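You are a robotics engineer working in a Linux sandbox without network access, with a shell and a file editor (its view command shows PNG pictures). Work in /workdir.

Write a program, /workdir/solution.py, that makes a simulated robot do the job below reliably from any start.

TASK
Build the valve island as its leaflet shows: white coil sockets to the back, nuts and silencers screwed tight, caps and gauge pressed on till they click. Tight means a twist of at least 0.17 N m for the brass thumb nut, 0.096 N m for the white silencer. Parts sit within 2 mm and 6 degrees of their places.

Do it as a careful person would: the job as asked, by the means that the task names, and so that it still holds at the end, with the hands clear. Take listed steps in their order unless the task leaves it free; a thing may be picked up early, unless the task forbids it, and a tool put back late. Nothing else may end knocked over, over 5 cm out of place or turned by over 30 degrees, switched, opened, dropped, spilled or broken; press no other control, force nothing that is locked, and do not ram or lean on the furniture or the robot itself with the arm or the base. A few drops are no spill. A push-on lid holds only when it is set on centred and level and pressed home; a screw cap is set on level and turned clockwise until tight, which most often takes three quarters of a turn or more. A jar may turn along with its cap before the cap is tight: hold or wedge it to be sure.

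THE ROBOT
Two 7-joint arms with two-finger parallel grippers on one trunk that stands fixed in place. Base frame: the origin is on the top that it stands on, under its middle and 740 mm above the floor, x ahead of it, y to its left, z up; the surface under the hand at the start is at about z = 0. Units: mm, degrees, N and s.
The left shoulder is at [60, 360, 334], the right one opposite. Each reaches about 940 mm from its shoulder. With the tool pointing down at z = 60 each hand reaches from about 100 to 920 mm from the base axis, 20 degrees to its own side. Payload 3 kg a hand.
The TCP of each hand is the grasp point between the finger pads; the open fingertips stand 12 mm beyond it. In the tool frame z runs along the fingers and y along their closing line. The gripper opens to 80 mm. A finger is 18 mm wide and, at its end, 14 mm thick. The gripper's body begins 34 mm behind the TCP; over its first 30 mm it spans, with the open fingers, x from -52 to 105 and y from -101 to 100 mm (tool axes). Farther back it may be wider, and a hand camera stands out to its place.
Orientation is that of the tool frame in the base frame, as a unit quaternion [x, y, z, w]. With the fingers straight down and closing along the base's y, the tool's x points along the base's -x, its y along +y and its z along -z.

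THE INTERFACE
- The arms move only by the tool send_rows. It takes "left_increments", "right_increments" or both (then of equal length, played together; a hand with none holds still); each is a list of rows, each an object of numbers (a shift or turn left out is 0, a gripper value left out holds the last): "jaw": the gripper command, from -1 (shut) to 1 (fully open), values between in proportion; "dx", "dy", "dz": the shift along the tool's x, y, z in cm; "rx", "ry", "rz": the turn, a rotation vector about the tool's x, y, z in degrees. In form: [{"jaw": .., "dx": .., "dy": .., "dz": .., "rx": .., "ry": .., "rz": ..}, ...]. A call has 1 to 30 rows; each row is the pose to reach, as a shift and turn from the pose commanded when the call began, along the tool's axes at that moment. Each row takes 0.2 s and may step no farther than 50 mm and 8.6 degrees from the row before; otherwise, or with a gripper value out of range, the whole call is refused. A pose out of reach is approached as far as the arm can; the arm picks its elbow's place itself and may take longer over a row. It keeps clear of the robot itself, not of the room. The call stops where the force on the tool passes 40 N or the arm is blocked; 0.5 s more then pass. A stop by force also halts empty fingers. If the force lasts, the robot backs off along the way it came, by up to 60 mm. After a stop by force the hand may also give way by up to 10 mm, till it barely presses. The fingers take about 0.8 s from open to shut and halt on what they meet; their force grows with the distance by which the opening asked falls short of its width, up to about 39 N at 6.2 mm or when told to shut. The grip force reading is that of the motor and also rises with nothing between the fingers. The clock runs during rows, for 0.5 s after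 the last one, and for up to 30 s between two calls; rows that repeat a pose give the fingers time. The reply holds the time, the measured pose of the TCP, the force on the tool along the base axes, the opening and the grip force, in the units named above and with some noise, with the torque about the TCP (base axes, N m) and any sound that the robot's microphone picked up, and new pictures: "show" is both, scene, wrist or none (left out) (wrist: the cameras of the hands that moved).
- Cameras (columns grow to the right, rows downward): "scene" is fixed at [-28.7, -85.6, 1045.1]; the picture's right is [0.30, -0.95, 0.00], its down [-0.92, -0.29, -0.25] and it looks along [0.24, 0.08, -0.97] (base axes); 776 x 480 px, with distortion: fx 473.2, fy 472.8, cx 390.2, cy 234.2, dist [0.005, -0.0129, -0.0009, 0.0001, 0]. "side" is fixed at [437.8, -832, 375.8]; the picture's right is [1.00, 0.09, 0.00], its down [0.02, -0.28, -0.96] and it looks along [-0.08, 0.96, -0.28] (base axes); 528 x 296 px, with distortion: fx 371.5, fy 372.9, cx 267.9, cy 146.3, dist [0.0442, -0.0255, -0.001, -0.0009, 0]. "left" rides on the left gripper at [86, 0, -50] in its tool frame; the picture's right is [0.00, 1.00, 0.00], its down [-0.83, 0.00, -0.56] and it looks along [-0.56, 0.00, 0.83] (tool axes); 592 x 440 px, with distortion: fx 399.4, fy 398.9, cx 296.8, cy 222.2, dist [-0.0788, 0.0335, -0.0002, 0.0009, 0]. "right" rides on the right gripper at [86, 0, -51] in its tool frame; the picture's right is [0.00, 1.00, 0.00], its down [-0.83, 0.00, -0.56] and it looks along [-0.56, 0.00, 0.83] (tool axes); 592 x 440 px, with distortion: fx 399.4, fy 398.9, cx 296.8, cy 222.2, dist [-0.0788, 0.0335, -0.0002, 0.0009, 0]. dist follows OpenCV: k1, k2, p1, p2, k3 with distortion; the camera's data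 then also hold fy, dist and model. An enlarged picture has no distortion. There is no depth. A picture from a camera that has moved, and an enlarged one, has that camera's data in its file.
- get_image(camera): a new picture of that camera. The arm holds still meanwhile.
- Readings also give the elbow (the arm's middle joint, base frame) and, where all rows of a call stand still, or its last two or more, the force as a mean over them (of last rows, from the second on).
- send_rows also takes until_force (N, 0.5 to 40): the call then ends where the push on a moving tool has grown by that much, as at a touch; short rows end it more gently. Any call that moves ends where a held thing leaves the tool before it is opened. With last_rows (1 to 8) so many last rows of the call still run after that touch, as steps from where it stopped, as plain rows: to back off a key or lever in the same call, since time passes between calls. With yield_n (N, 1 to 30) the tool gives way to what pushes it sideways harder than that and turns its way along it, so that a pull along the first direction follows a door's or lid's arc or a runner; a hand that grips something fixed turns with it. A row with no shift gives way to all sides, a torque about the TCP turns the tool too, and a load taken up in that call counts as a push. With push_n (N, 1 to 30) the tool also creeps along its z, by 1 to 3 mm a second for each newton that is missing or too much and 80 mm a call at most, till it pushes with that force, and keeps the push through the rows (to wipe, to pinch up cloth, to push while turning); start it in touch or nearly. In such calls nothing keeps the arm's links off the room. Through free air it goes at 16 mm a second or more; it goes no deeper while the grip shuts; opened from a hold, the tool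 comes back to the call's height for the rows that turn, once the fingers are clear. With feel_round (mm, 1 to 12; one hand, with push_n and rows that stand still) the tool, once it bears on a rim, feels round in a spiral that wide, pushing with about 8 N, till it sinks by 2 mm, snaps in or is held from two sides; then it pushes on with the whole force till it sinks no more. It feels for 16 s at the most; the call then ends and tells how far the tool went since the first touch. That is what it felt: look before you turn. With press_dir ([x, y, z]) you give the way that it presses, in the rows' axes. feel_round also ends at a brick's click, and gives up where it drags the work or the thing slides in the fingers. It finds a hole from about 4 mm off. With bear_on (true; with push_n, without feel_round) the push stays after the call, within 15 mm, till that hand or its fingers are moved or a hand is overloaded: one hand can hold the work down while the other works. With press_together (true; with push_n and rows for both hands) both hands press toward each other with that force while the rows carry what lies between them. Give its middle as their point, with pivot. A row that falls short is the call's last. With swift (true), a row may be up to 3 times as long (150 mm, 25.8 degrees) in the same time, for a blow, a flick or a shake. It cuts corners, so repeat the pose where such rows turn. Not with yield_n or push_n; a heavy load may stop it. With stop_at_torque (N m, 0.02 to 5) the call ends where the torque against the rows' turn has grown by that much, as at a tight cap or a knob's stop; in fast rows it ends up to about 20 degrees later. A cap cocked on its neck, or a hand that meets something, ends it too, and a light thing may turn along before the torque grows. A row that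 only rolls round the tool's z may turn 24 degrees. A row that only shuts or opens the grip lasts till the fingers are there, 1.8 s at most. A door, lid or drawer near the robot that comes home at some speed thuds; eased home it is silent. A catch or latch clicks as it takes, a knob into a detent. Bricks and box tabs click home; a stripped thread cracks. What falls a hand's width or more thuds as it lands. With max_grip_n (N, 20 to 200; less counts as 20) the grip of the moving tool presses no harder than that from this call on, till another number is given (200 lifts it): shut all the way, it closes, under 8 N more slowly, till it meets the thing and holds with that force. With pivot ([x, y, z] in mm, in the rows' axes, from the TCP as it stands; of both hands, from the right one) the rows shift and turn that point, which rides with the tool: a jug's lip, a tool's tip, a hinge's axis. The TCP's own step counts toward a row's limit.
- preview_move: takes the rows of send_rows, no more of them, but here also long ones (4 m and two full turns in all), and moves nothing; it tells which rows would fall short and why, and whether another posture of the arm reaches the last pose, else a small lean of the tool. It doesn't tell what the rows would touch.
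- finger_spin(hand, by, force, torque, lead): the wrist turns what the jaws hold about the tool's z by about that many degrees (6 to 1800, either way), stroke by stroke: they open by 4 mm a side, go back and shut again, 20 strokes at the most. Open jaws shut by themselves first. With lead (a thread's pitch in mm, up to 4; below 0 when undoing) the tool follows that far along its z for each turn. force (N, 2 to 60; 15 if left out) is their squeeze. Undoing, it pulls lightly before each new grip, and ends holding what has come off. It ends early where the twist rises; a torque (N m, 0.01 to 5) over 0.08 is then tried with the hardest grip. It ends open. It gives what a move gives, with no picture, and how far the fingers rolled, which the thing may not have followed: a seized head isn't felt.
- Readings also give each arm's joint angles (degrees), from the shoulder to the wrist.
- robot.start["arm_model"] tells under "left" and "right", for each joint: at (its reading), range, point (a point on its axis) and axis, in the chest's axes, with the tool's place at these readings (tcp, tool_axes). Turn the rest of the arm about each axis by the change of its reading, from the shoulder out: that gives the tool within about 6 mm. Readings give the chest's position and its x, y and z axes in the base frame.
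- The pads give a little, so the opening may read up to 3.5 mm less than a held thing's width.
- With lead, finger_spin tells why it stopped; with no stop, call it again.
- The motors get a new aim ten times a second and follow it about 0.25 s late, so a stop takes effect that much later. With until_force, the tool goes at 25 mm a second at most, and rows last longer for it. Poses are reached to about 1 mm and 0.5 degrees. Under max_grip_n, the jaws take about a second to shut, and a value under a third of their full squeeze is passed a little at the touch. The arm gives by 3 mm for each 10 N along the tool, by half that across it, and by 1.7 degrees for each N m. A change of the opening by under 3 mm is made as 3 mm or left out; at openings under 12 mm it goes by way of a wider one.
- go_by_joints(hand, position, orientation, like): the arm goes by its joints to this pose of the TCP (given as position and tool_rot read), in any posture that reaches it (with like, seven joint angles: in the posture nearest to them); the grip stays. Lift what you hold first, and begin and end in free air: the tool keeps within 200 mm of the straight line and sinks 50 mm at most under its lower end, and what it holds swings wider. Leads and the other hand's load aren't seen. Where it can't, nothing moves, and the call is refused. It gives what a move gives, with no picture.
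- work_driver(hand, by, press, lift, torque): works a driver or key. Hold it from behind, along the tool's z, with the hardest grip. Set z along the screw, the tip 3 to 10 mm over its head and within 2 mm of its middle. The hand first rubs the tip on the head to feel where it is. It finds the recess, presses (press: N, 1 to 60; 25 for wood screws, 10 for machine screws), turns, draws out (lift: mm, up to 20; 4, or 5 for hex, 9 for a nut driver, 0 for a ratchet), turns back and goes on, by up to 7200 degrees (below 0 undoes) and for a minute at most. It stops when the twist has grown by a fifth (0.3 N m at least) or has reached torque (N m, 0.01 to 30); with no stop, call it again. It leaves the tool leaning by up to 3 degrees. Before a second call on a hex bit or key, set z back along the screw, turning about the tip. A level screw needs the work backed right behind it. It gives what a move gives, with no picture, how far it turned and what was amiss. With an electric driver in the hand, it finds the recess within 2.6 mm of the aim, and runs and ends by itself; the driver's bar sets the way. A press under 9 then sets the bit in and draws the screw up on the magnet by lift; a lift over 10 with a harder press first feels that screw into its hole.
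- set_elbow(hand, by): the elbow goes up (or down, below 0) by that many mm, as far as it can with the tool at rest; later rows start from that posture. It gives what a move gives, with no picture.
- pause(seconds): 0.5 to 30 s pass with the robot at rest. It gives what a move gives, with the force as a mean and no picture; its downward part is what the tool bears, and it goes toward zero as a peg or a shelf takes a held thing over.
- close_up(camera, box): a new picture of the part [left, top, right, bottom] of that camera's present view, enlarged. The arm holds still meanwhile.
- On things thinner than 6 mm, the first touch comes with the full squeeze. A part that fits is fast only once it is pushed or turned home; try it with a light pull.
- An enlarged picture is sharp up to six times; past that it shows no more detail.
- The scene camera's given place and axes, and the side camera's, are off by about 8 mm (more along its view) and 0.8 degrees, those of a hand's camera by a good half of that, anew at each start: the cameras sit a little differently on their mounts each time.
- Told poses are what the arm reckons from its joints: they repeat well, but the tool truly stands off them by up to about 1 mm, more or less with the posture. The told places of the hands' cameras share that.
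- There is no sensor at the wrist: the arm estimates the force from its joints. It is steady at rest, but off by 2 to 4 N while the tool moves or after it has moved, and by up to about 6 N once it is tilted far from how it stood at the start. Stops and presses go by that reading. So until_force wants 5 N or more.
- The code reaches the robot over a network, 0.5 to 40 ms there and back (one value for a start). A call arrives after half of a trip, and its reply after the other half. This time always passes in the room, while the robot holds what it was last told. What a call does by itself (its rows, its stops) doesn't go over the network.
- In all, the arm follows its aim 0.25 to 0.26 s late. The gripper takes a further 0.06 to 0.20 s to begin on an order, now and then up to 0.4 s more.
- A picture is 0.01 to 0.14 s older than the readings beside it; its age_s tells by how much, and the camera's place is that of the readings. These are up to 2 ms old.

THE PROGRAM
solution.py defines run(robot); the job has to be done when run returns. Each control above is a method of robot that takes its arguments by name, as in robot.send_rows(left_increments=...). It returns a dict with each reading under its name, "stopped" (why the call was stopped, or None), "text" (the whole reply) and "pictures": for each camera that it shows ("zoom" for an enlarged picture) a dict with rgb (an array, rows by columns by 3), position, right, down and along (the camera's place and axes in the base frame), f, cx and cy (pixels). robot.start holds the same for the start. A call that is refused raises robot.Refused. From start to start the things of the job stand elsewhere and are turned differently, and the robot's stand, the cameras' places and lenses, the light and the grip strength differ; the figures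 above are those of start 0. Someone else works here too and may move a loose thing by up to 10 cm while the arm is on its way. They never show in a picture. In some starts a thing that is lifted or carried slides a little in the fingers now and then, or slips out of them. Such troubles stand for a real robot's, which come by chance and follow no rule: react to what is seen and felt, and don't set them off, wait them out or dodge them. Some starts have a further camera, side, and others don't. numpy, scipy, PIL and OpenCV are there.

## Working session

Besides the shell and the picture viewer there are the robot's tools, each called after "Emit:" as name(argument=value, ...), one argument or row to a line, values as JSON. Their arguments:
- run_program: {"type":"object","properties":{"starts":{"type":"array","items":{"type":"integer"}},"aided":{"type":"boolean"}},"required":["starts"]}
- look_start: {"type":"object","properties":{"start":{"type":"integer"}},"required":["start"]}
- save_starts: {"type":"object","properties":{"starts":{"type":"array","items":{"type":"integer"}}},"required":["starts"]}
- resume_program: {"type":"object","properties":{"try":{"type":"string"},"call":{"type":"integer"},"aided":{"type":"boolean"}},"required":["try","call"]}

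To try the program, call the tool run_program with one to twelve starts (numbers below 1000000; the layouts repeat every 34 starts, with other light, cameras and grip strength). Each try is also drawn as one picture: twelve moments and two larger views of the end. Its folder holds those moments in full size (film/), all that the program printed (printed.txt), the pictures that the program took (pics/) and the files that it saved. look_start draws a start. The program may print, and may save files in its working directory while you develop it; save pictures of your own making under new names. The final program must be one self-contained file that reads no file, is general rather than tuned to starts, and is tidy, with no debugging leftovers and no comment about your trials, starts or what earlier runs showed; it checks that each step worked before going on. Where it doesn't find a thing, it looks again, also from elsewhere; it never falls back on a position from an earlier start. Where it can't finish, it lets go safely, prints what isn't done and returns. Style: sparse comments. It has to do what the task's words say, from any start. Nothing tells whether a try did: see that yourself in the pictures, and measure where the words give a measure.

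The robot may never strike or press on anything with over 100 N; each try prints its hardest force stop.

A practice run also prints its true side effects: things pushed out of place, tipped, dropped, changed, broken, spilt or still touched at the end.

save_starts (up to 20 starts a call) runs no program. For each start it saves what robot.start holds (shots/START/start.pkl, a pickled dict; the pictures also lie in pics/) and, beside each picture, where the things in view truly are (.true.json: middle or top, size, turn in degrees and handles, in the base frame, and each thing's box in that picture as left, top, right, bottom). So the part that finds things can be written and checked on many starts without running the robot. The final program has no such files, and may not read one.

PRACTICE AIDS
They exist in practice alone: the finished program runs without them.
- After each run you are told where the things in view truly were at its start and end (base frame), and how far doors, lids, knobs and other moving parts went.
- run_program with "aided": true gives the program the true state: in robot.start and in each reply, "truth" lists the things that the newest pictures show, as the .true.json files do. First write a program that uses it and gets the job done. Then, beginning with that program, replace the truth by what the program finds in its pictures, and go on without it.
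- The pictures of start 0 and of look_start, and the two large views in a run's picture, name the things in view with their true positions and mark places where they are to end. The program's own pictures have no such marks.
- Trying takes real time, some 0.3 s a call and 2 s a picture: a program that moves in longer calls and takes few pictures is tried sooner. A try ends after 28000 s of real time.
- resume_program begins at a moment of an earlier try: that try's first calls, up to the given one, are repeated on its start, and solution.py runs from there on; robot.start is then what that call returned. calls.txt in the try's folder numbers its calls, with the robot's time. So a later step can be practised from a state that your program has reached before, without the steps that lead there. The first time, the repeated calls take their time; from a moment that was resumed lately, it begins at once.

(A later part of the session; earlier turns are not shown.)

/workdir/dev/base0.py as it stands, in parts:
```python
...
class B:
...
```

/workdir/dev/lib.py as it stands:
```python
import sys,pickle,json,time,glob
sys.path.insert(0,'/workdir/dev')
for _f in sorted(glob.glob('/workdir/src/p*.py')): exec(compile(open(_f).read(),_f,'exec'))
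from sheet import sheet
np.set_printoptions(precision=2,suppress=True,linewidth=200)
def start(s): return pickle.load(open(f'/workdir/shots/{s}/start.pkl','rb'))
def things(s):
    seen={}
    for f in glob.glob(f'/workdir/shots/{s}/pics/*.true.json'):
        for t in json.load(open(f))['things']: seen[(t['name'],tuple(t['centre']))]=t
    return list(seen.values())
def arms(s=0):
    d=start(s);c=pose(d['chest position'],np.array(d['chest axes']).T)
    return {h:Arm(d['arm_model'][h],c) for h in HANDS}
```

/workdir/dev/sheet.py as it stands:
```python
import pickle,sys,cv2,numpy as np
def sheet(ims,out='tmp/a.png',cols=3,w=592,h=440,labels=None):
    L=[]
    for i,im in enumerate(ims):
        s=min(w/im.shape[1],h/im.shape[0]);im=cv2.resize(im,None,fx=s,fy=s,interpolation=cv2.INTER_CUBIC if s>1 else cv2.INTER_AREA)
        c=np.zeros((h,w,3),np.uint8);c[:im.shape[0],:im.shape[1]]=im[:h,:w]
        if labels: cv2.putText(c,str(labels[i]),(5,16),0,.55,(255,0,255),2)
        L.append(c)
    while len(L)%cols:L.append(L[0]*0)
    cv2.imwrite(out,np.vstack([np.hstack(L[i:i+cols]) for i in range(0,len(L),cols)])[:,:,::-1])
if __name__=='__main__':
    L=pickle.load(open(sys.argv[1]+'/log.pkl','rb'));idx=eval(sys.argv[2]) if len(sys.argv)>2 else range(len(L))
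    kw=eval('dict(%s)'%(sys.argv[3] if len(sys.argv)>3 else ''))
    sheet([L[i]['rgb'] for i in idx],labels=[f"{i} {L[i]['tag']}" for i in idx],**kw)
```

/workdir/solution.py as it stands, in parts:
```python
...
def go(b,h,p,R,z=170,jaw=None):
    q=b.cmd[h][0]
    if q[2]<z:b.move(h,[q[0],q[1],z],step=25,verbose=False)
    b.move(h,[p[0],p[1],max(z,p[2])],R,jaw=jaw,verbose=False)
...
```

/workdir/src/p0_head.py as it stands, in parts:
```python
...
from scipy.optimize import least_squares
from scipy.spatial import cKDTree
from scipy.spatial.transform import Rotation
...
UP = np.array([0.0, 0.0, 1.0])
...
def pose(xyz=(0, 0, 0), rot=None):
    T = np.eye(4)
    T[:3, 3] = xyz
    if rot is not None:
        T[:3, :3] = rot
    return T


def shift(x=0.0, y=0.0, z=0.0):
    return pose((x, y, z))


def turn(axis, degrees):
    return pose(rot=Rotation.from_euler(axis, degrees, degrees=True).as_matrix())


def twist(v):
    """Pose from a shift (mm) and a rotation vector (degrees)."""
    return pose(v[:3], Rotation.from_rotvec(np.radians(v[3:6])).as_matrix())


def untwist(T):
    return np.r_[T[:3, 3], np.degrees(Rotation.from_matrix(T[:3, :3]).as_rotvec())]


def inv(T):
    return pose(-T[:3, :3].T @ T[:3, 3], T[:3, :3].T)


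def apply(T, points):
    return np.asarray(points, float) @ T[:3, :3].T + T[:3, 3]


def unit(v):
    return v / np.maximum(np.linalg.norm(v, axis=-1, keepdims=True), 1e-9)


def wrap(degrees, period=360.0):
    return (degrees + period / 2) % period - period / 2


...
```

View /workdir/tmp/a.png

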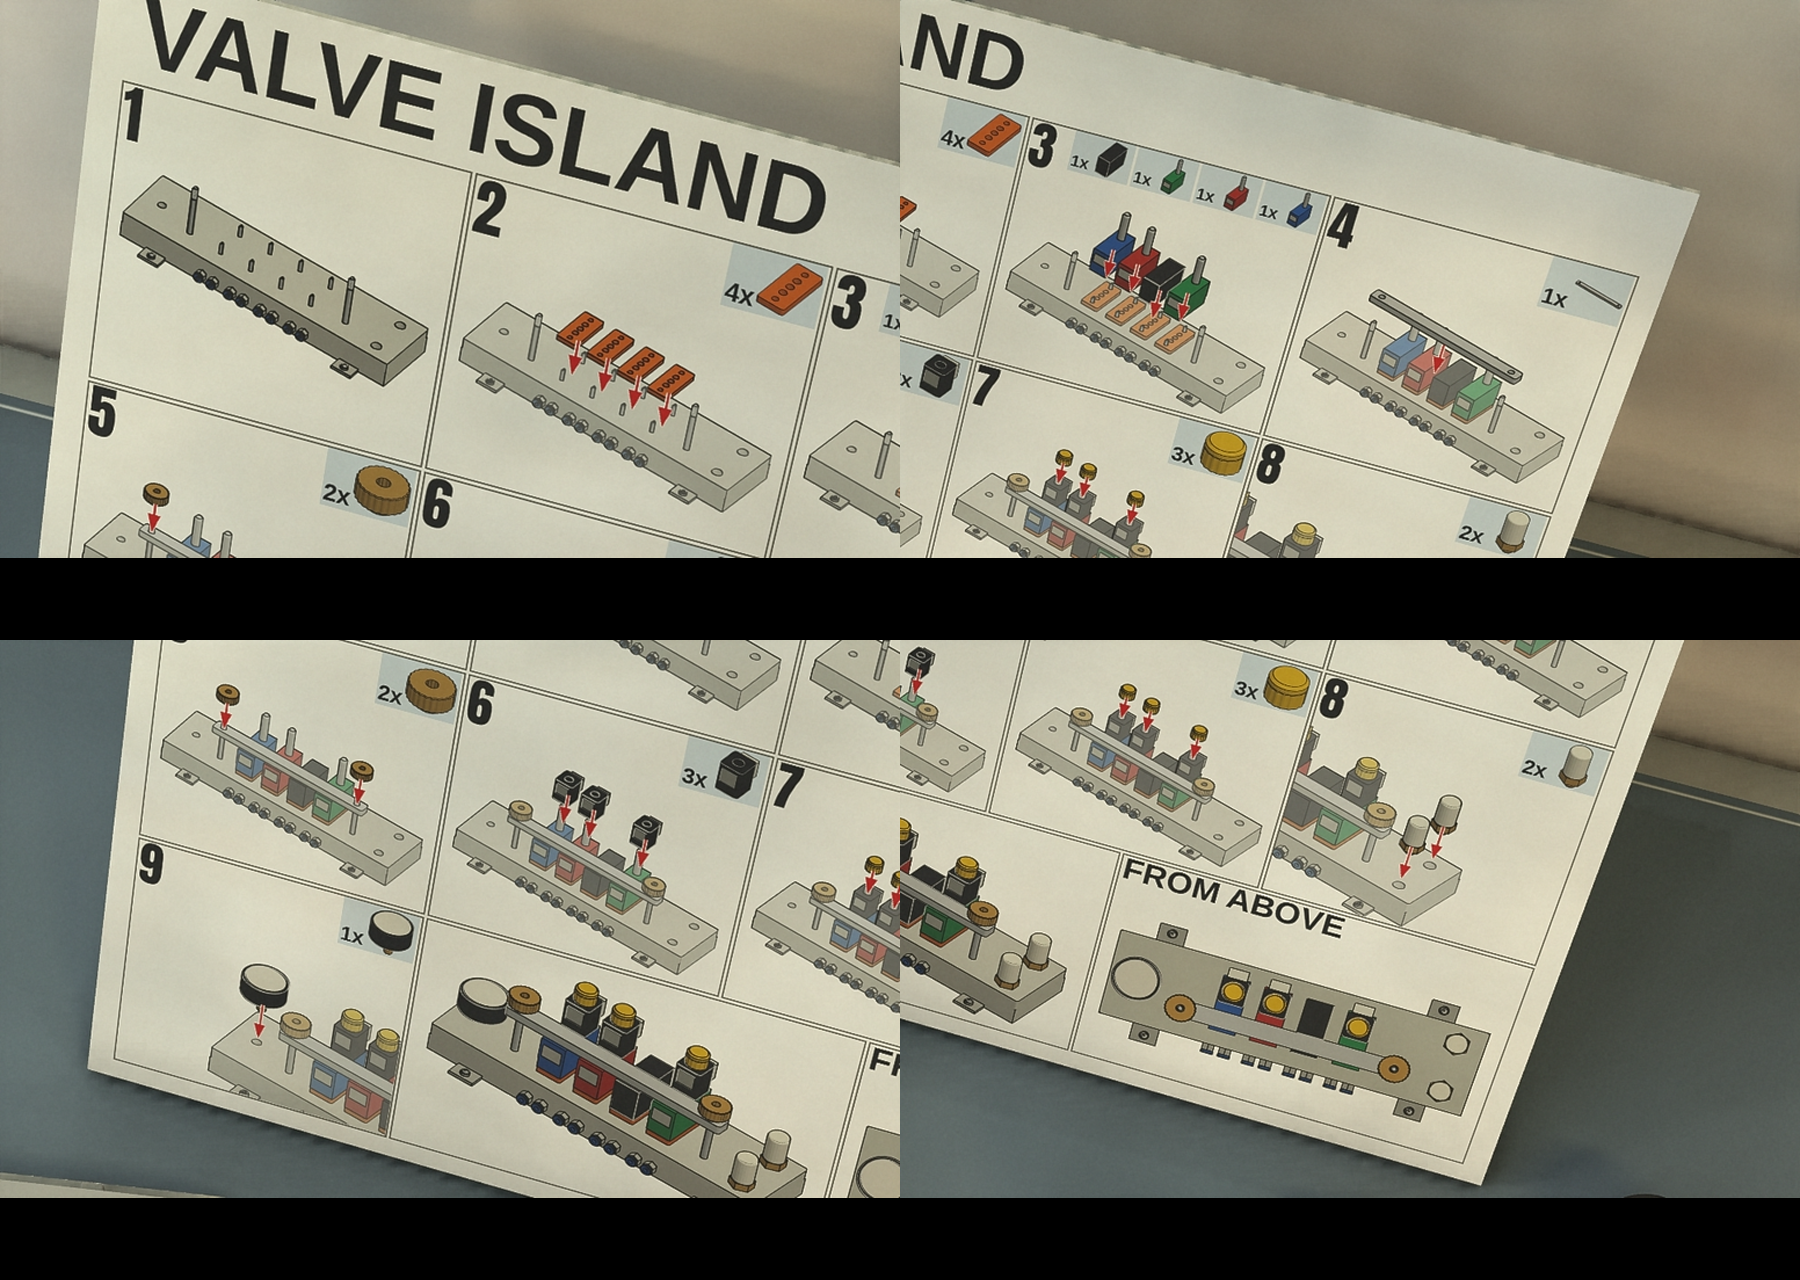

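View /workdir/tmp/b.png

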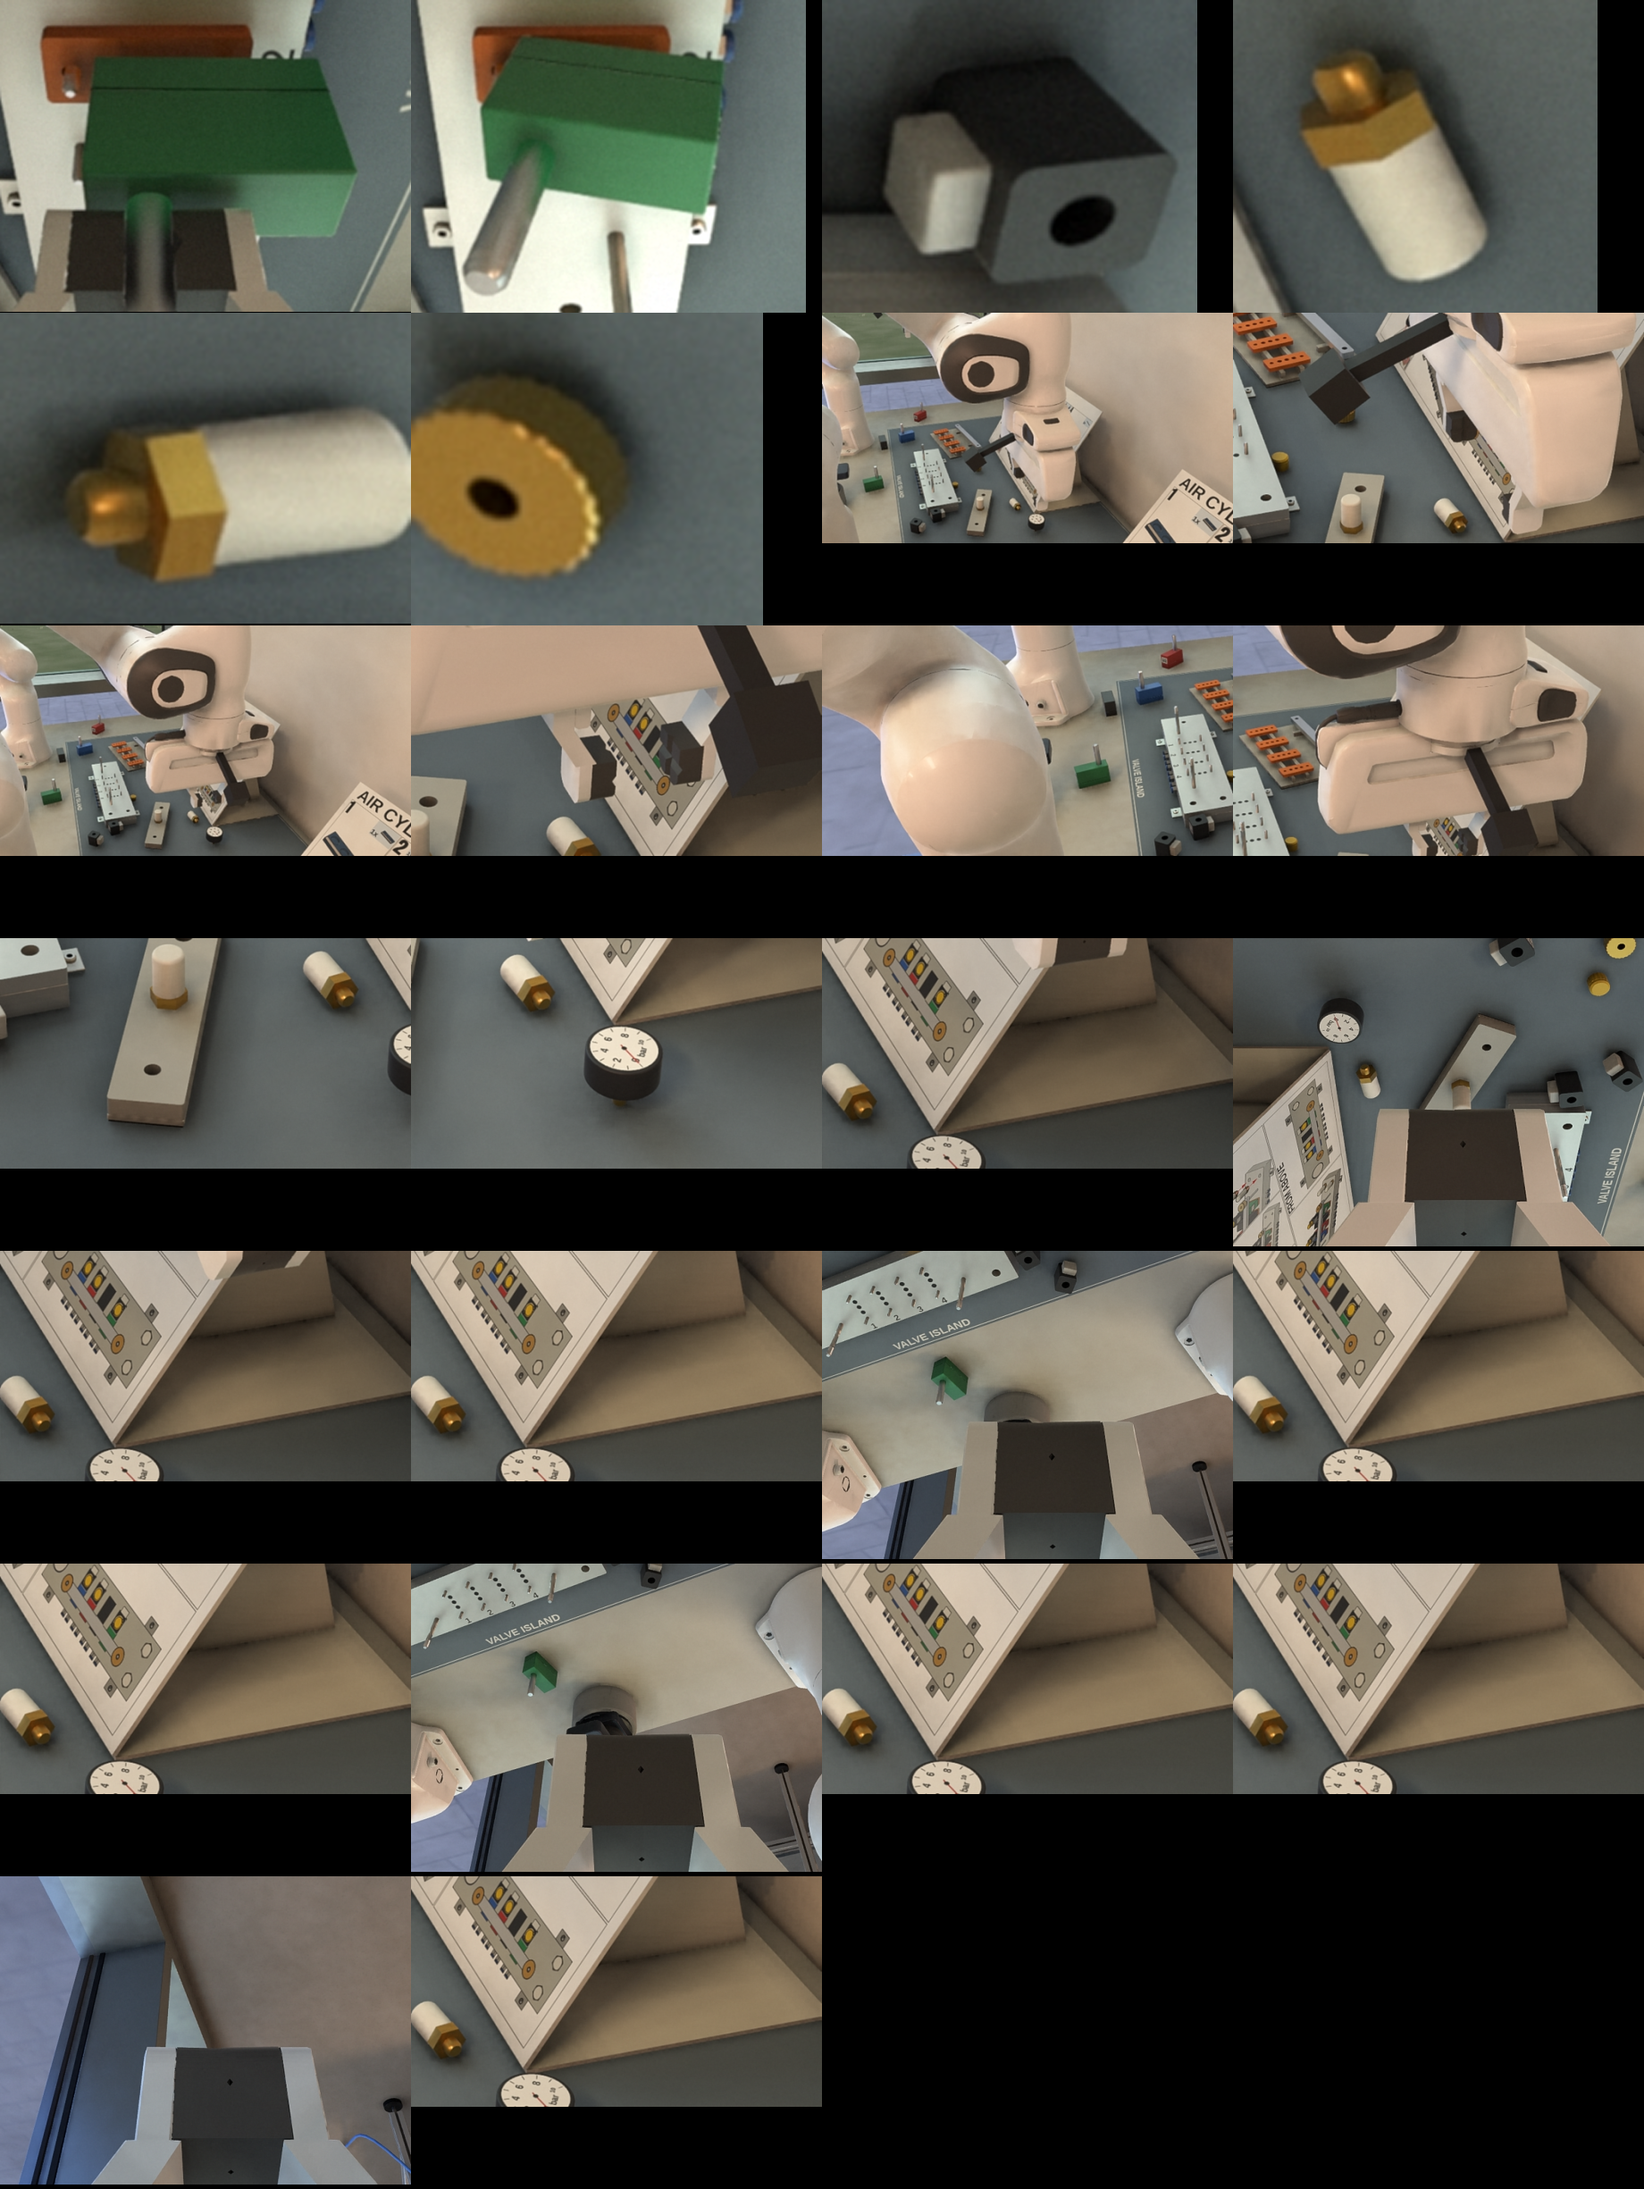

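```bash
cd /workdir; sed -i 's/from scipy.spatial import cKDTree/from scipy.spatial import ConvexHull/' src/p0_head.py
cat > src/p2_shapes.py <<'E'


# ---------------------------------------------------------------- shapes

def ring(diameter, count=24, start=0.0):
    a = np.radians(start + 360.0 * np.arange(count) / count)
    return diameter / 2 * np.c_[np.cos(a), np.sin(a)]


def oblong(width, depth, corner=0.0):
    signs = np.array([[1, 1], [-1, 1], [-1, -1], [1, -1]])
    half = np.array([width, depth]) / 2 - corner
    if not corner:
        return signs * half
    return np.vstack([s * (half + ring(2 * corner, 12)[:4]) for s in signs])


class Solid:
    """A convex piece: outlines stacked at their heights."""

    def __init__(self, layers, colour=None, at=(0, 0)):
        self.corners = np.vstack([np.c_[outline + at, np.full(len(outline), z)] for outline, z in layers])
        self.colour = colour
        self.hull = ConvexHull(self.corners)
        self.planes = np.unique(self.hull.equations.round(5), axis=0)

    def edges(self, spacing):
        """Rows of point, step to the next point, and the normals of the two faces that meet there."""
        rows, normals = [], self.hull.equations[:, :3]
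        for i, neighbours in enumerate(self.hull.neighbors):
            for k, j in enumerate(neighbours):
                if j > i and normals[i] @ normals[j] < 0.9995:
                    a, b = self.corners[np.delete(self.hull.simplices[i], k)]
                    n = max(1, round(np.linalg.norm(b - a) / spacing))
                    rows += [[a + (b - a) * (m + 0.5) / n, (b - a) / n, normals[i], normals[j]] for m in range(n)]
        return rows

    def skin(self, spacing):
        """Rows of point and normal, spread evenly over the faces."""
        a, b, c = self.corners[self.hull.simplices].transpose(1, 0, 2)
        area = np.cumsum(np.linalg.norm(np.cross(b - a, c - a), axis=1) / 2)
        n = np.arange(int(area[-1] / spacing ** 2) + 8) + 0.5
        face = np.searchsorted(area, n / len(n) * area[-1])
        r, s = np.sqrt(n * 0.7548777 % 1)[:, None], (n * 0.5698403 % 1)[:, None]
        return np.stack([a[face] * (1 - r) + b[face] * r * (1 - s) + c[face] * r * s,
                         self.hull.equations[face, :3]], 1)


def prism(outline, low, high, colour=None, at=(0, 0)):
    return Solid([(outline, low), (outline, high)], colour, at)


def rod(diameter, low, high, colour=None, at=(0, 0), foot=0.0, tip=0.0):
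    """A cylinder, with its ends bevelled by foot and tip."""
    layers = [(ring(diameter - 2 * foot), low), (ring(diameter), low + foot),
              (ring(diameter), high - tip), (ring(diameter - 2 * tip), high)]
    return Solid(layers, colour, at)


def hole(diameter, z, at=(0, 0), facing=1):
    """Edge rows of a dark round mark on a level face."""
    rim = np.c_[ring(diameter, 16), np.zeros(16)]
    return [[p + (*at, z), np.cross(UP, p) * np.pi / 8, facing * UP, facing * UP] for p in rim]


class Shape:
    """A thing made of solids and marks, with points along its edges and on its faces."""

    def __init__(self, solids, holes=(), spacing=2.0):
        self.solids = solids
        groups = [(s.edges(spacing), s.colour) for s in solids] + [(h, "hole") for h in holes]
        edges = np.array([row for rows, _ in groups for row in rows])
        tones = np.array([TONES.index(colour) for rows, colour in groups for _ in rows])
        keep = self.depth(edges[:, 0] + 0.3 * unit(edges[:, 2] + edges[:, 3])) > 0
        self.edges, self.edge_tones = edges[keep], tones[keep]
        bend = (self.edges[:, 2] * self.edges[:, 3]).sum(1)
        self.sharp = (bend < 0.5) | (self.edge_tones == TONES.index("hole"))
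        skins = [s.skin(1.5 * spacing) for s in solids]
        skin = np.vstack(skins)
        tones = np.concatenate([np.full(len(k), TONES.index(s.colour)) for k, s in zip(skins, solids)])
        keep = self.depth(skin[:, 0] + 0.3 * skin[:, 1]) > 0
        for rows in holes:
            rim = np.array(rows)[:, 0]
            keep &= np.linalg.norm(skin[:, 0] - rim.mean(0), axis=1) > np.linalg.norm(rim[0] - rim.mean(0)) + 0.5
        self.skin, self.skin_tones = skin[keep], tones[keep]
        self.corners = np.vstack([s.corners for s in solids])
        self.middle = (self.corners.min(0) + self.corners.max(0)) / 2
        self.radius = np.linalg.norm(self.corners - self.middle, axis=1).max()

    def depth(self, points):
        """About the distance of each point from the shape; below zero inside."""
        return np.min([(points @ s.planes[:, :3].T + s.planes[:, 3]).max(-1) for s in self.solids], 0)

    def hides(self, points, eye):
        """Whether the shape lies between each point and the eye."""
        hidden = np.zeros(len(points), bool)
        way = unit(eye - points)
        off = self.middle - points
        near = np.flatnonzero((off * off).sum(1) - np.maximum((off * way).sum(1), 0) ** 2 < self.radius ** 2)
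        for s in self.solids if len(near) else ():
            here = points[near] @ s.planes[:, :3].T + s.planes[:, 3] + 0.15
            there = s.planes[:, :3] @ eye + s.planes[:, 3]
            t = here / np.where(abs(here - there) < 1e-9, 1e-9, here - there)
            enter = np.where(here > there, t, 0).max(1).clip(0)
            leave = np.where(here < there, t, 1).min(1).clip(None, 1)
            hidden[near] |= enter < leave
        return hidden
E
cat > src/p3_parts.py <<'E'


TONES = [None, "hole", "black", "white", "orange", "red", "green", "blue", "brass", "yellow"]

# The island's frame has x to the right, y to the back and its origin on the manifold's top.
STATIONS = (-51.0, -17.0, 17.0, 51.0)
STUDS = ((-88.0, -15.0), (88.0, -15.0))
EXHAUSTS = ((128.0, -23.0), (128.0, 23.0))
GAUGE_PORT = (-128.0, 0.0)
PORTS = [(u, v) for u in STATIONS for v in (-9.0, 0.0, 9.0)]
DECK, STEM_BACK = 28.0, 12.0


def make_shapes(D):
    S = {}
    S["manifold"] = Shape(
        [prism(oblong(300, 80, 1.5), -DECK, 0)]
        + [rod(4, 0, D["pin"], at=(u, v), tip=1.2) for u in STATIONS for v in (-19, 19)]
        + [rod(6, 0, D["stud"], at=p, tip=1) for p in STUDS],
        [hole(6, 0, p) for p in PORTS] + [hole(D["exh"], 0, p) for p in EXHAUSTS] + [hole(D["gp"], 0, GAUGE_PORT)], 4.0)
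    S["seal"] = Shape([prism(oblong(22, 52, D["sealr"]), 0, 5, "orange")],
                      [hole(d, z, (0, v), f) for z, f in ((5, 1), (0, -1))
                       for v, d in ((-19, D["sh1"]), (-9, D["sh2"]), (0, D["sh2"]), (9, D["sh2"]), (19, D["sh1"]))])
    S["green"] = Shape([prism(oblong(D["vw"], D["vl"]), 0, D["vh"], "green"), rod(D["stem"], D["vh"], D["vtop"], at=(0, D["back"]), tip=1.5)])
    S["coil"] = Shape([prism(oblong(D["cw"], D["cl"], 2), 0, 28, "black", at=(0, D["cy"])), prism(oblong(D["sw"], D["sl"], 1), D["s0"], D["s1"], "white", at=(0, D["cy"] + D["cl"] / 2 + D["sl"] / 2))],
                      [hole(D["ch"], 28), hole(D["ch"], 0, facing=-1)])
    S["nut"] = Shape([rod(D["nd"], 0, D["nh"], "brass")], [hole(D["nhole"], D["nh"]), hole(D["nhole"], 0, facing=-1)])
    S["cap"] = Shape([rod(D["kd"], 0, D["kh"], "yellow", tip=D["kt"])], [hole(9, 0, facing=-1)])
    S["silencer"] = Shape([rod(D["td"], -D["tl"], 0, "brass", foot=1.5), prism(ring(D["hex"], 6), 0, D["hh"], "brass"), rod(D["wd"], D["hh"], D["wt"], "white", tip=1.5)])
    S["gauge"] = Shape([rod(8, 0, D["g0"], "brass"), rod(D["gd"], D["g0"], D["g1"], "black", foot=1, tip=1)], [hole(D["dial"], D["g1"])])
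    S["holder"] = Shape([prism(oblong(D["hl"], D["hw"], 1.5), 0, D["hz"])], [hole(D["hh%d" % i], D["hz"], (x * D["hs"], 0)) for i, x in enumerate((-1, 0, 1))], 4.0)
    return S


DIMS = dict(pin=12, stud=55.5, exh=10.4, gp=8.4, sealr=2, sh1=5, sh2=6, vw=22, vl=52, vh=32, stem=9, vtop=69, back=12, cw=22, cl=24, cy=0, sw=15, sl=9, s0=6, s1=22,
            ch=10, nd=24.5, nh=15, nhole=6.5, kd=18, kh=14, kt=1.5, td=9.5, tl=8, hex=22, hh=7, wd=18, wt=34, g0=10, gd=38, g1=28, dial=35, hl=170, hw=36, hz=16, hs=55, hh0=10, hh1=10, hh2=10)
E
cat > src/p4_vision.py <<'E'


# ---------------------------------------------------------------- pictures

# Hue (degrees), its tolerance and the least saturation of each paint, in log colour.
PAINTS = {"orange": (62, 11, 0.5), "red": (35, 16, 0.42), "green": (172, 30, 0.27), "blue": (240, 25, 0.38),
          "brass": (74, 16, 0.42), "yellow": (82, 11, 0.7)}
CHROMA = np.array([[0.7071, -0.7071, 0], [0.4082, 0.4082, -0.8165]], np.float32)


class Camera:
    """What has been learnt about one camera: its true mount and the colour that it gives the mat."""

    def __init__(self):
        self.fix = np.eye(4)
        self.mat = np.log([86.0, 94.0, 95.0])


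class View:
    def __init__(self, picture, camera, screens=()):
        self.camera, self.screens = camera, list(screens)
        self.rgb = picture["rgb"]
        self.height, self.width = self.rgb.shape[:2]
        axes = np.array([picture["right"], picture["down"], picture["along"]]).T
        self.told = pose(picture["position"], Rotation.from_matrix(axes).as_matrix())
        self.focal = np.array([picture["f"], picture.get("fy", picture["f"])])
        self.centre = np.array([picture["cx"], picture["cy"]])
        self.dist = np.array(picture.get("dist", np.zeros(5)), float)
        self.cache = {}

    @property
    def frame(self):
        return self.told @ self.camera.fix

    @property
    def eye(self):
        return self.frame[:3, 3]

    def project(self, points, frame=None):
        p = apply(inv(self.frame if frame is None else frame), points)
        xy = np.clip(p[..., :2] / np.maximum(p[..., 2:], 1.0), -2, 2)
        x, y = xy[..., 0], xy[..., 1]
        k1, k2, p1, p2, _ = self.dist
        r2 = x * x + y * y
        g = 1 + k1 * r2 + k2 * r2 * r2
        xy = np.stack([x * g + 2 * p1 * x * y + p2 * (r2 + 2 * x * x),
                       y * g + 2 * p2 * x * y + p1 * (r2 + 2 * y * y)], -1)
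        return xy * self.focal + self.centre

    def on_level(self, pixels, z):
        """Where the rays of these pixels meet the height z."""
        xy = (np.asarray(pixels, float).reshape(-1, 1, 2) - self.centre) / self.focal
        xy = cv2.undistortPoints(xy, np.eye(3), self.dist)[:, 0]
        rays = np.c_[xy, np.ones(len(xy))] @ self.frame[:3, :3].T
        return self.eye + rays * ((z - self.eye[2]) / np.minimum(rays[:, 2], -1e-3))[:, None]

    def inside(self, uv, border=2):
        return ((uv > border) & (uv < (self.width - 1 - border, self.height - 1 - border))).all(-1)

    def hidden(self, points, things=()):
        out = np.zeros(len(points), bool)
        for shape, T in [*things, *self.screens]:
            back = inv(T)
            out |= shape.hides(apply(back, points), apply(back, self.eye))
        return out

    def sample(self, image, uv):
        flat = np.asarray(uv, np.float32).reshape(len(uv), -1, 2)
        out = cv2.remap(image, flat, None, cv2.INTER_LINEAR, borderMode=cv2.BORDER_REPLICATE)
        return out.reshape(uv.shape[:-1] + image.shape[2:])

    @property
    def smooth(self):
        if "smooth" not in self.cache:
            self.cache["smooth"] = cv2.GaussianBlur(self.rgb.astype(np.float32), (0, 0), 0.7)
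        return self.cache["smooth"]

    @property
    def tones(self):
        """One plane for each tone: 1 where the pixel may have it."""
        if "tones" not in self.cache:
            log = np.log(self.smooth + 8) - (self.camera.mat + (0.09, 0.0, -0.01)).astype(np.float32)
            chroma, light = log @ CHROMA.T, log.mean(2)
            hue = np.degrees(np.arctan2(chroma[..., 1], chroma[..., 0]))
            strength = np.linalg.norm(chroma, axis=2)
            planes = {None: light < -99, "hole": light < -99, "black": (light < -0.33) & (strength < 0.22),
                      "white": (light > 0.2) & (strength < 0.27)}
            for name, (middle, spread, least) in PAINTS.items():
                planes[name] = (abs(wrap(hue - middle)) < spread) & (strength > least)
            self.cache["tones"] = np.stack([planes[t] for t in TONES]).astype(np.uint8)
        return self.cache["tones"]

    def has_tone(self, uv, tones):
        x, y = np.clip(np.rint(uv), 0, (self.width - 1, self.height - 1)).astype(int).T
        return self.tones[tones, y, x].T > 0


class Outline:
    """The edges of a posed shape that a view shows, and the contrast across each of them."""
    STEP = 0.5

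    def __init__(self, view, shape, T, others=(), reach=4.0):
        self.view = view
        e = shape.edges
        front = np.einsum("nki,ni->nk", e[:, 2:], unit(apply(inv(T), view.eye) - e[:, 0]))
        rim = (front[:, 0] > 0) != (front[:, 1] > 0)
        pick = np.flatnonzero(rim | (shape.sharp & (front.min(1) > 0.12)))
        points = apply(T, e[pick, 0])
        uv = view.project(points)
        keep = view.inside(uv, 3)
        keep[keep] = ~view.hidden(points[keep], [(shape, T), *others])
        self.share = keep.mean() if len(keep) else 0.0
        pick, self.points, self.uv = pick[keep], points[keep], uv[keep]
        self.own, self.rim, self.tones = e[pick, 0], rim[pick], shape.edge_tones[pick]
        self.count = len(pick)
        if not self.count:
            return
        along = view.project(self.points + e[pick, 1] @ T[:3, :3].T) - self.uv
        length = np.linalg.norm(along, axis=1)
        self.weight = np.minimum(length, 6.0) / 3
        along = unit(along)
        self.normal = along[:, ::-1] * (1, -1)
        slope = np.stack([view.project(self.points + 0.1 * a) - self.uv for a in np.eye(3)], 2) * 10
        pull = np.einsum("nk,nki->ni", self.normal, slope)
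        marks = self.tones == TONES.index("hole")
        out = np.where(marks[:, None], np.cross(e[pick, 1], UP), e[pick, 2] + e[pick, 3]) @ T[:3, :3].T
        sign = np.where((pull * out).sum(1) < 0, -1.0, 1.0)[:, None]
        self.normal, self.pull = self.normal * sign, pull * sign
        n = int(reach / self.STEP) + 2
        offsets = np.arange(-n, n + 1) * self.STEP
        line = self.uv[:, None] + offsets[:, None] * self.normal[:, None]
        aside = (along * np.minimum(length / 3, 2.0)[:, None])[:, None]
        colour = sum(view.sample(view.smooth, line + k * aside) for k in (-1, 0, 1)) / 3
        step = colour[:, 2:] - colour[:, :-2]
        grey = step.mean(2)
        self.offsets = offsets[1:-1]
        self.slope = np.sqrt(grey ** 2 + 2 * ((step - grey[..., None]) ** 2).mean(2))
        self.contrast = self.slope / (colour[:, 1:-1].mean(2) + 15)
        painted = self.rim & (self.tones >= TONES.index("orange"))
        inner = view.has_tone(line[:, 1:-1] - 2 * self.normal[:, None], self.tones)
        outer = view.has_tone(line[:, 1:-1] + 2.5 * self.normal[:, None], self.tones)
        trust = np.where(painted[:, None], np.where(inner, np.where(outer, 0.5, 1.0), 0.25), 1.0)
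        darker = self.rim & (self.tones == TONES.index("black"))
        trust = np.where(darker[:, None] & (grey < 0), 0.4, trust)
        self.merit = trust * self.contrast / (self.contrast + 0.04)

    def peaks(self, spread):
        """For each edge point the offset of the likeliest edge in the picture, and its merit."""
        s = self.slope
        top = (s[:, 1:-1] >= s[:, :-2]) & (s[:, 1:-1] > s[:, 2:])
        merit = self.merit[:, 1:-1] * top
        k = np.argmax(merit ** 2 * np.exp(-0.5 * (self.offsets[1:-1] / spread) ** 2), 1)
        rows = np.arange(self.count)
        a, b, c = s[rows, k], s[rows, k + 1], s[rows, k + 2]
        between = np.clip(0.5 * (a - c) / np.minimum(a - 2 * b + c, -1e-6), -0.5, 0.5)
        return self.offsets[k + 1] + between * self.STEP, merit[rows, k]

    def best_slide(self, slides):
        """The one of these shifts that puts the outline on the strongest edges."""
        k = np.rint((slides @ self.pull.T - self.offsets[0]) / self.STEP).astype(int)
        merit = self.merit[np.arange(self.count), np.clip(k, 0, len(self.offsets) - 1)]
        return slides[np.argmax(merit ** 2 @ self.weight)]

    def agreement(self):
        if self.count < 8:
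            return 0.0
        offset, merit = self.peaks(1.5)
        near = np.exp(-0.5 * (offset / 1.0) ** 2) * np.minimum(merit / 0.6, 1)
        weight = self.weight * np.where(self.rim, 1.0, 0.6)
        return float(near @ weight / weight.sum())


ON_TABLE = (30, 30, 0.01, 0.01, 0.01, 30)


def fit(views, shape, T, others=(), free=ON_TABLE, axes=np.eye(3), spreads=(4, 3, 2, 1.5, 1, 1)):
    """Moves T until the shape's edges lie on the pictures' edges; free is how far each of the
    three shifts and three turns about the given axes may plausibly go."""
    centre, moved = apply(T, shape.middle), np.zeros(6)
    basis, start = pose(centre, axes), T
    stiffness = np.diag(1 / np.array(free, float) ** 2)
    for spread in spreads:
        rows, misses, weights = [], [], []
        for view in views:
            o = Outline(view, shape, T, others, 2 * spread)
            if o.count >= 6:
                offset, merit = o.peaks(spread)
                arm = o.points - apply(T, shape.middle)
                rows.append(np.c_[o.pull @ axes, np.radians(np.cross(arm, o.pull)) @ axes])
                misses.append(offset)
                weights.append(o.weight * merit ** 2)
        if not rows:
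            break
        J, miss, weight = np.vstack(rows), np.concatenate(misses), np.concatenate(weights)
        step = np.zeros(6)
        for _ in range(4):
            w = weight / (1 + ((miss - J @ step) / (0.5 * spread)) ** 2) ** 2
            step = np.linalg.solve(J.T @ (J * w[:, None]) + stiffness, J.T @ (w * miss) - stiffness @ moved)
        moved += step
        T = basis @ twist(moved) @ inv(basis) @ start
    return T
E
cat >> dev/lib.py <<'E'
def views_of(run,cams=None):
    cams=cams or {}
    out=[]
    for p in pickle.load(open(f'/workdir/runs/{run}/log.pkl','rb')):
        v=View(p,cams.setdefault(p['cam'],Camera()));v.p=p;out.append(v)
    return out
def overlay(view,items,z=4,pad=12,others=(),box=None):
    O=[Outline(view,s,T,[*others,*[x for x in items if x[1] is not T]]) for s,T in items]
    uv=np.vstack([o.uv for o in O]+[np.zeros((0,2))])
    if box is None:
        if len(uv)==0: return view.rgb
        lo=np.maximum(uv.min(0)-pad,0).astype(int);hi=np.minimum(uv.max(0)+pad,(view.width,view.height)).astype(int)
    else: lo,hi=np.array(box[:2]),np.array(box[2:])
    im=cv2.resize(view.rgb[lo[1]:hi[1],lo[0]:hi[0]],None,fx=z,fy=z,interpolation=cv2.INTER_CUBIC)
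    for p in uv: cv2.circle(im,tuple((((p-lo+.5)*z-.5)*8).astype(int).tolist()),int(8*max(1,z/4)),(255,0,255),-1,cv2.LINE_AA,3)
    return im
E
cat > dev/dims.py <<'E'
from lib import *
cam=Camera();d=np.array([-2.9,-8.9,-7.6,-.62,.5,.45]);cam.fix=twist(d)
A=views_of('004_start10',{'right':cam});B=views_of('005_start10',{'right':cam})
t=time.time();S=make_shapes(DIMS);print(time.time()-t,{k:(len(s.edges),len(s.skin)) for k,s in S.items()})
M=shift(293,29.6,28.7)@turn('z',-90)
t=time.time();M=fit(A,S['manifold'],M,free=(5,5,5,1,1,1));print(untwist(M),time.time()-t)
for v in A+B[:7]:
    Mv=fit([v],S['manifold'],M,free=(5,5,.01,.01,.01,1));print(untwist(inv(M)@Mv)[[0,1,5]],round(Outline(v,S['manifold'],Mv).agreement(),2),end='; ')
g=fit([B[4]],S['green'],M@shift(-17,-12,12)@turn('z',-8),free=(5,5,5,3,3,10),spreads=(12,8,6,4,3,2,1,1));print(untwist(inv(M)@g))
sheet([overlay(B[1],[(S['manifold'],M)],2),overlay(B[2],[(S['manifold'],M),(S['seal'],M@shift(-17,0,0))],2),overlay(B[4],[(S['green'],g)]),overlay(A[0],[(S['manifold'],M)],3)],'/workdir/tmp/a.png',2,900,660)
E
cd dev; python3 dims.py
```

```text
0.10378265380859375 {'manifold': (2716, 2071), 'seal': (348, 302), 'green': (716, 909), 'coil': (500, 447), 'nut': (320, 231), 'cap': (256, 134), 'silencer': (620, 324), 'gauge': (592, 397), 'holder': (336, 522)}
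[293.02  29.6   28.77   0.22  -0.08 -90.19] 1.1157619953155518
[ 0.36 -0.1  -0.04] 0.9; [ 0.07  0.07 -0.02] 0.91; [-0.   -0.19 -0.05] 0.89; [-0.09  0.05 -0.03] 0.84; [-0.18  0.13 -0.05] 0.84; [-0.    0.08 -0.04] 0.8; [-0.26 -0.18  0.04] 0.81; [-0.18  0.08  0.06] 0.78; [ 0.13  0.12 -0.02] 0.82; [-0.16 -0.06 -0.05] 0.89; [ 0.03 -0.12 -0.01] 0.85; [ 0.02 -0.01 -0.02] 0.82; [0.21 0.04 0.02] 0.91; [ 0.07 -0.09  0.05] 0.87; [-4.36  4.2   0.3 ] 0.79; [ 1.29 -1.7   0.06] 0.62; [-0.53 -1.12 -0.59] 0.67; [ 0.1   0.34 -0.05] 0.73; [ 0.21 -0.   -0.03] 0.85; [ 0.14  0.34 -0.05] 0.65; [ 0.29  0.05 -0.02] 0.74; [-0.57  0.16 -0.09] 0.95; [-0.63  0.15 -0.02] 0.67; [-13.96  -4.46  12.33   6.84  -3.06 -17.49]
```

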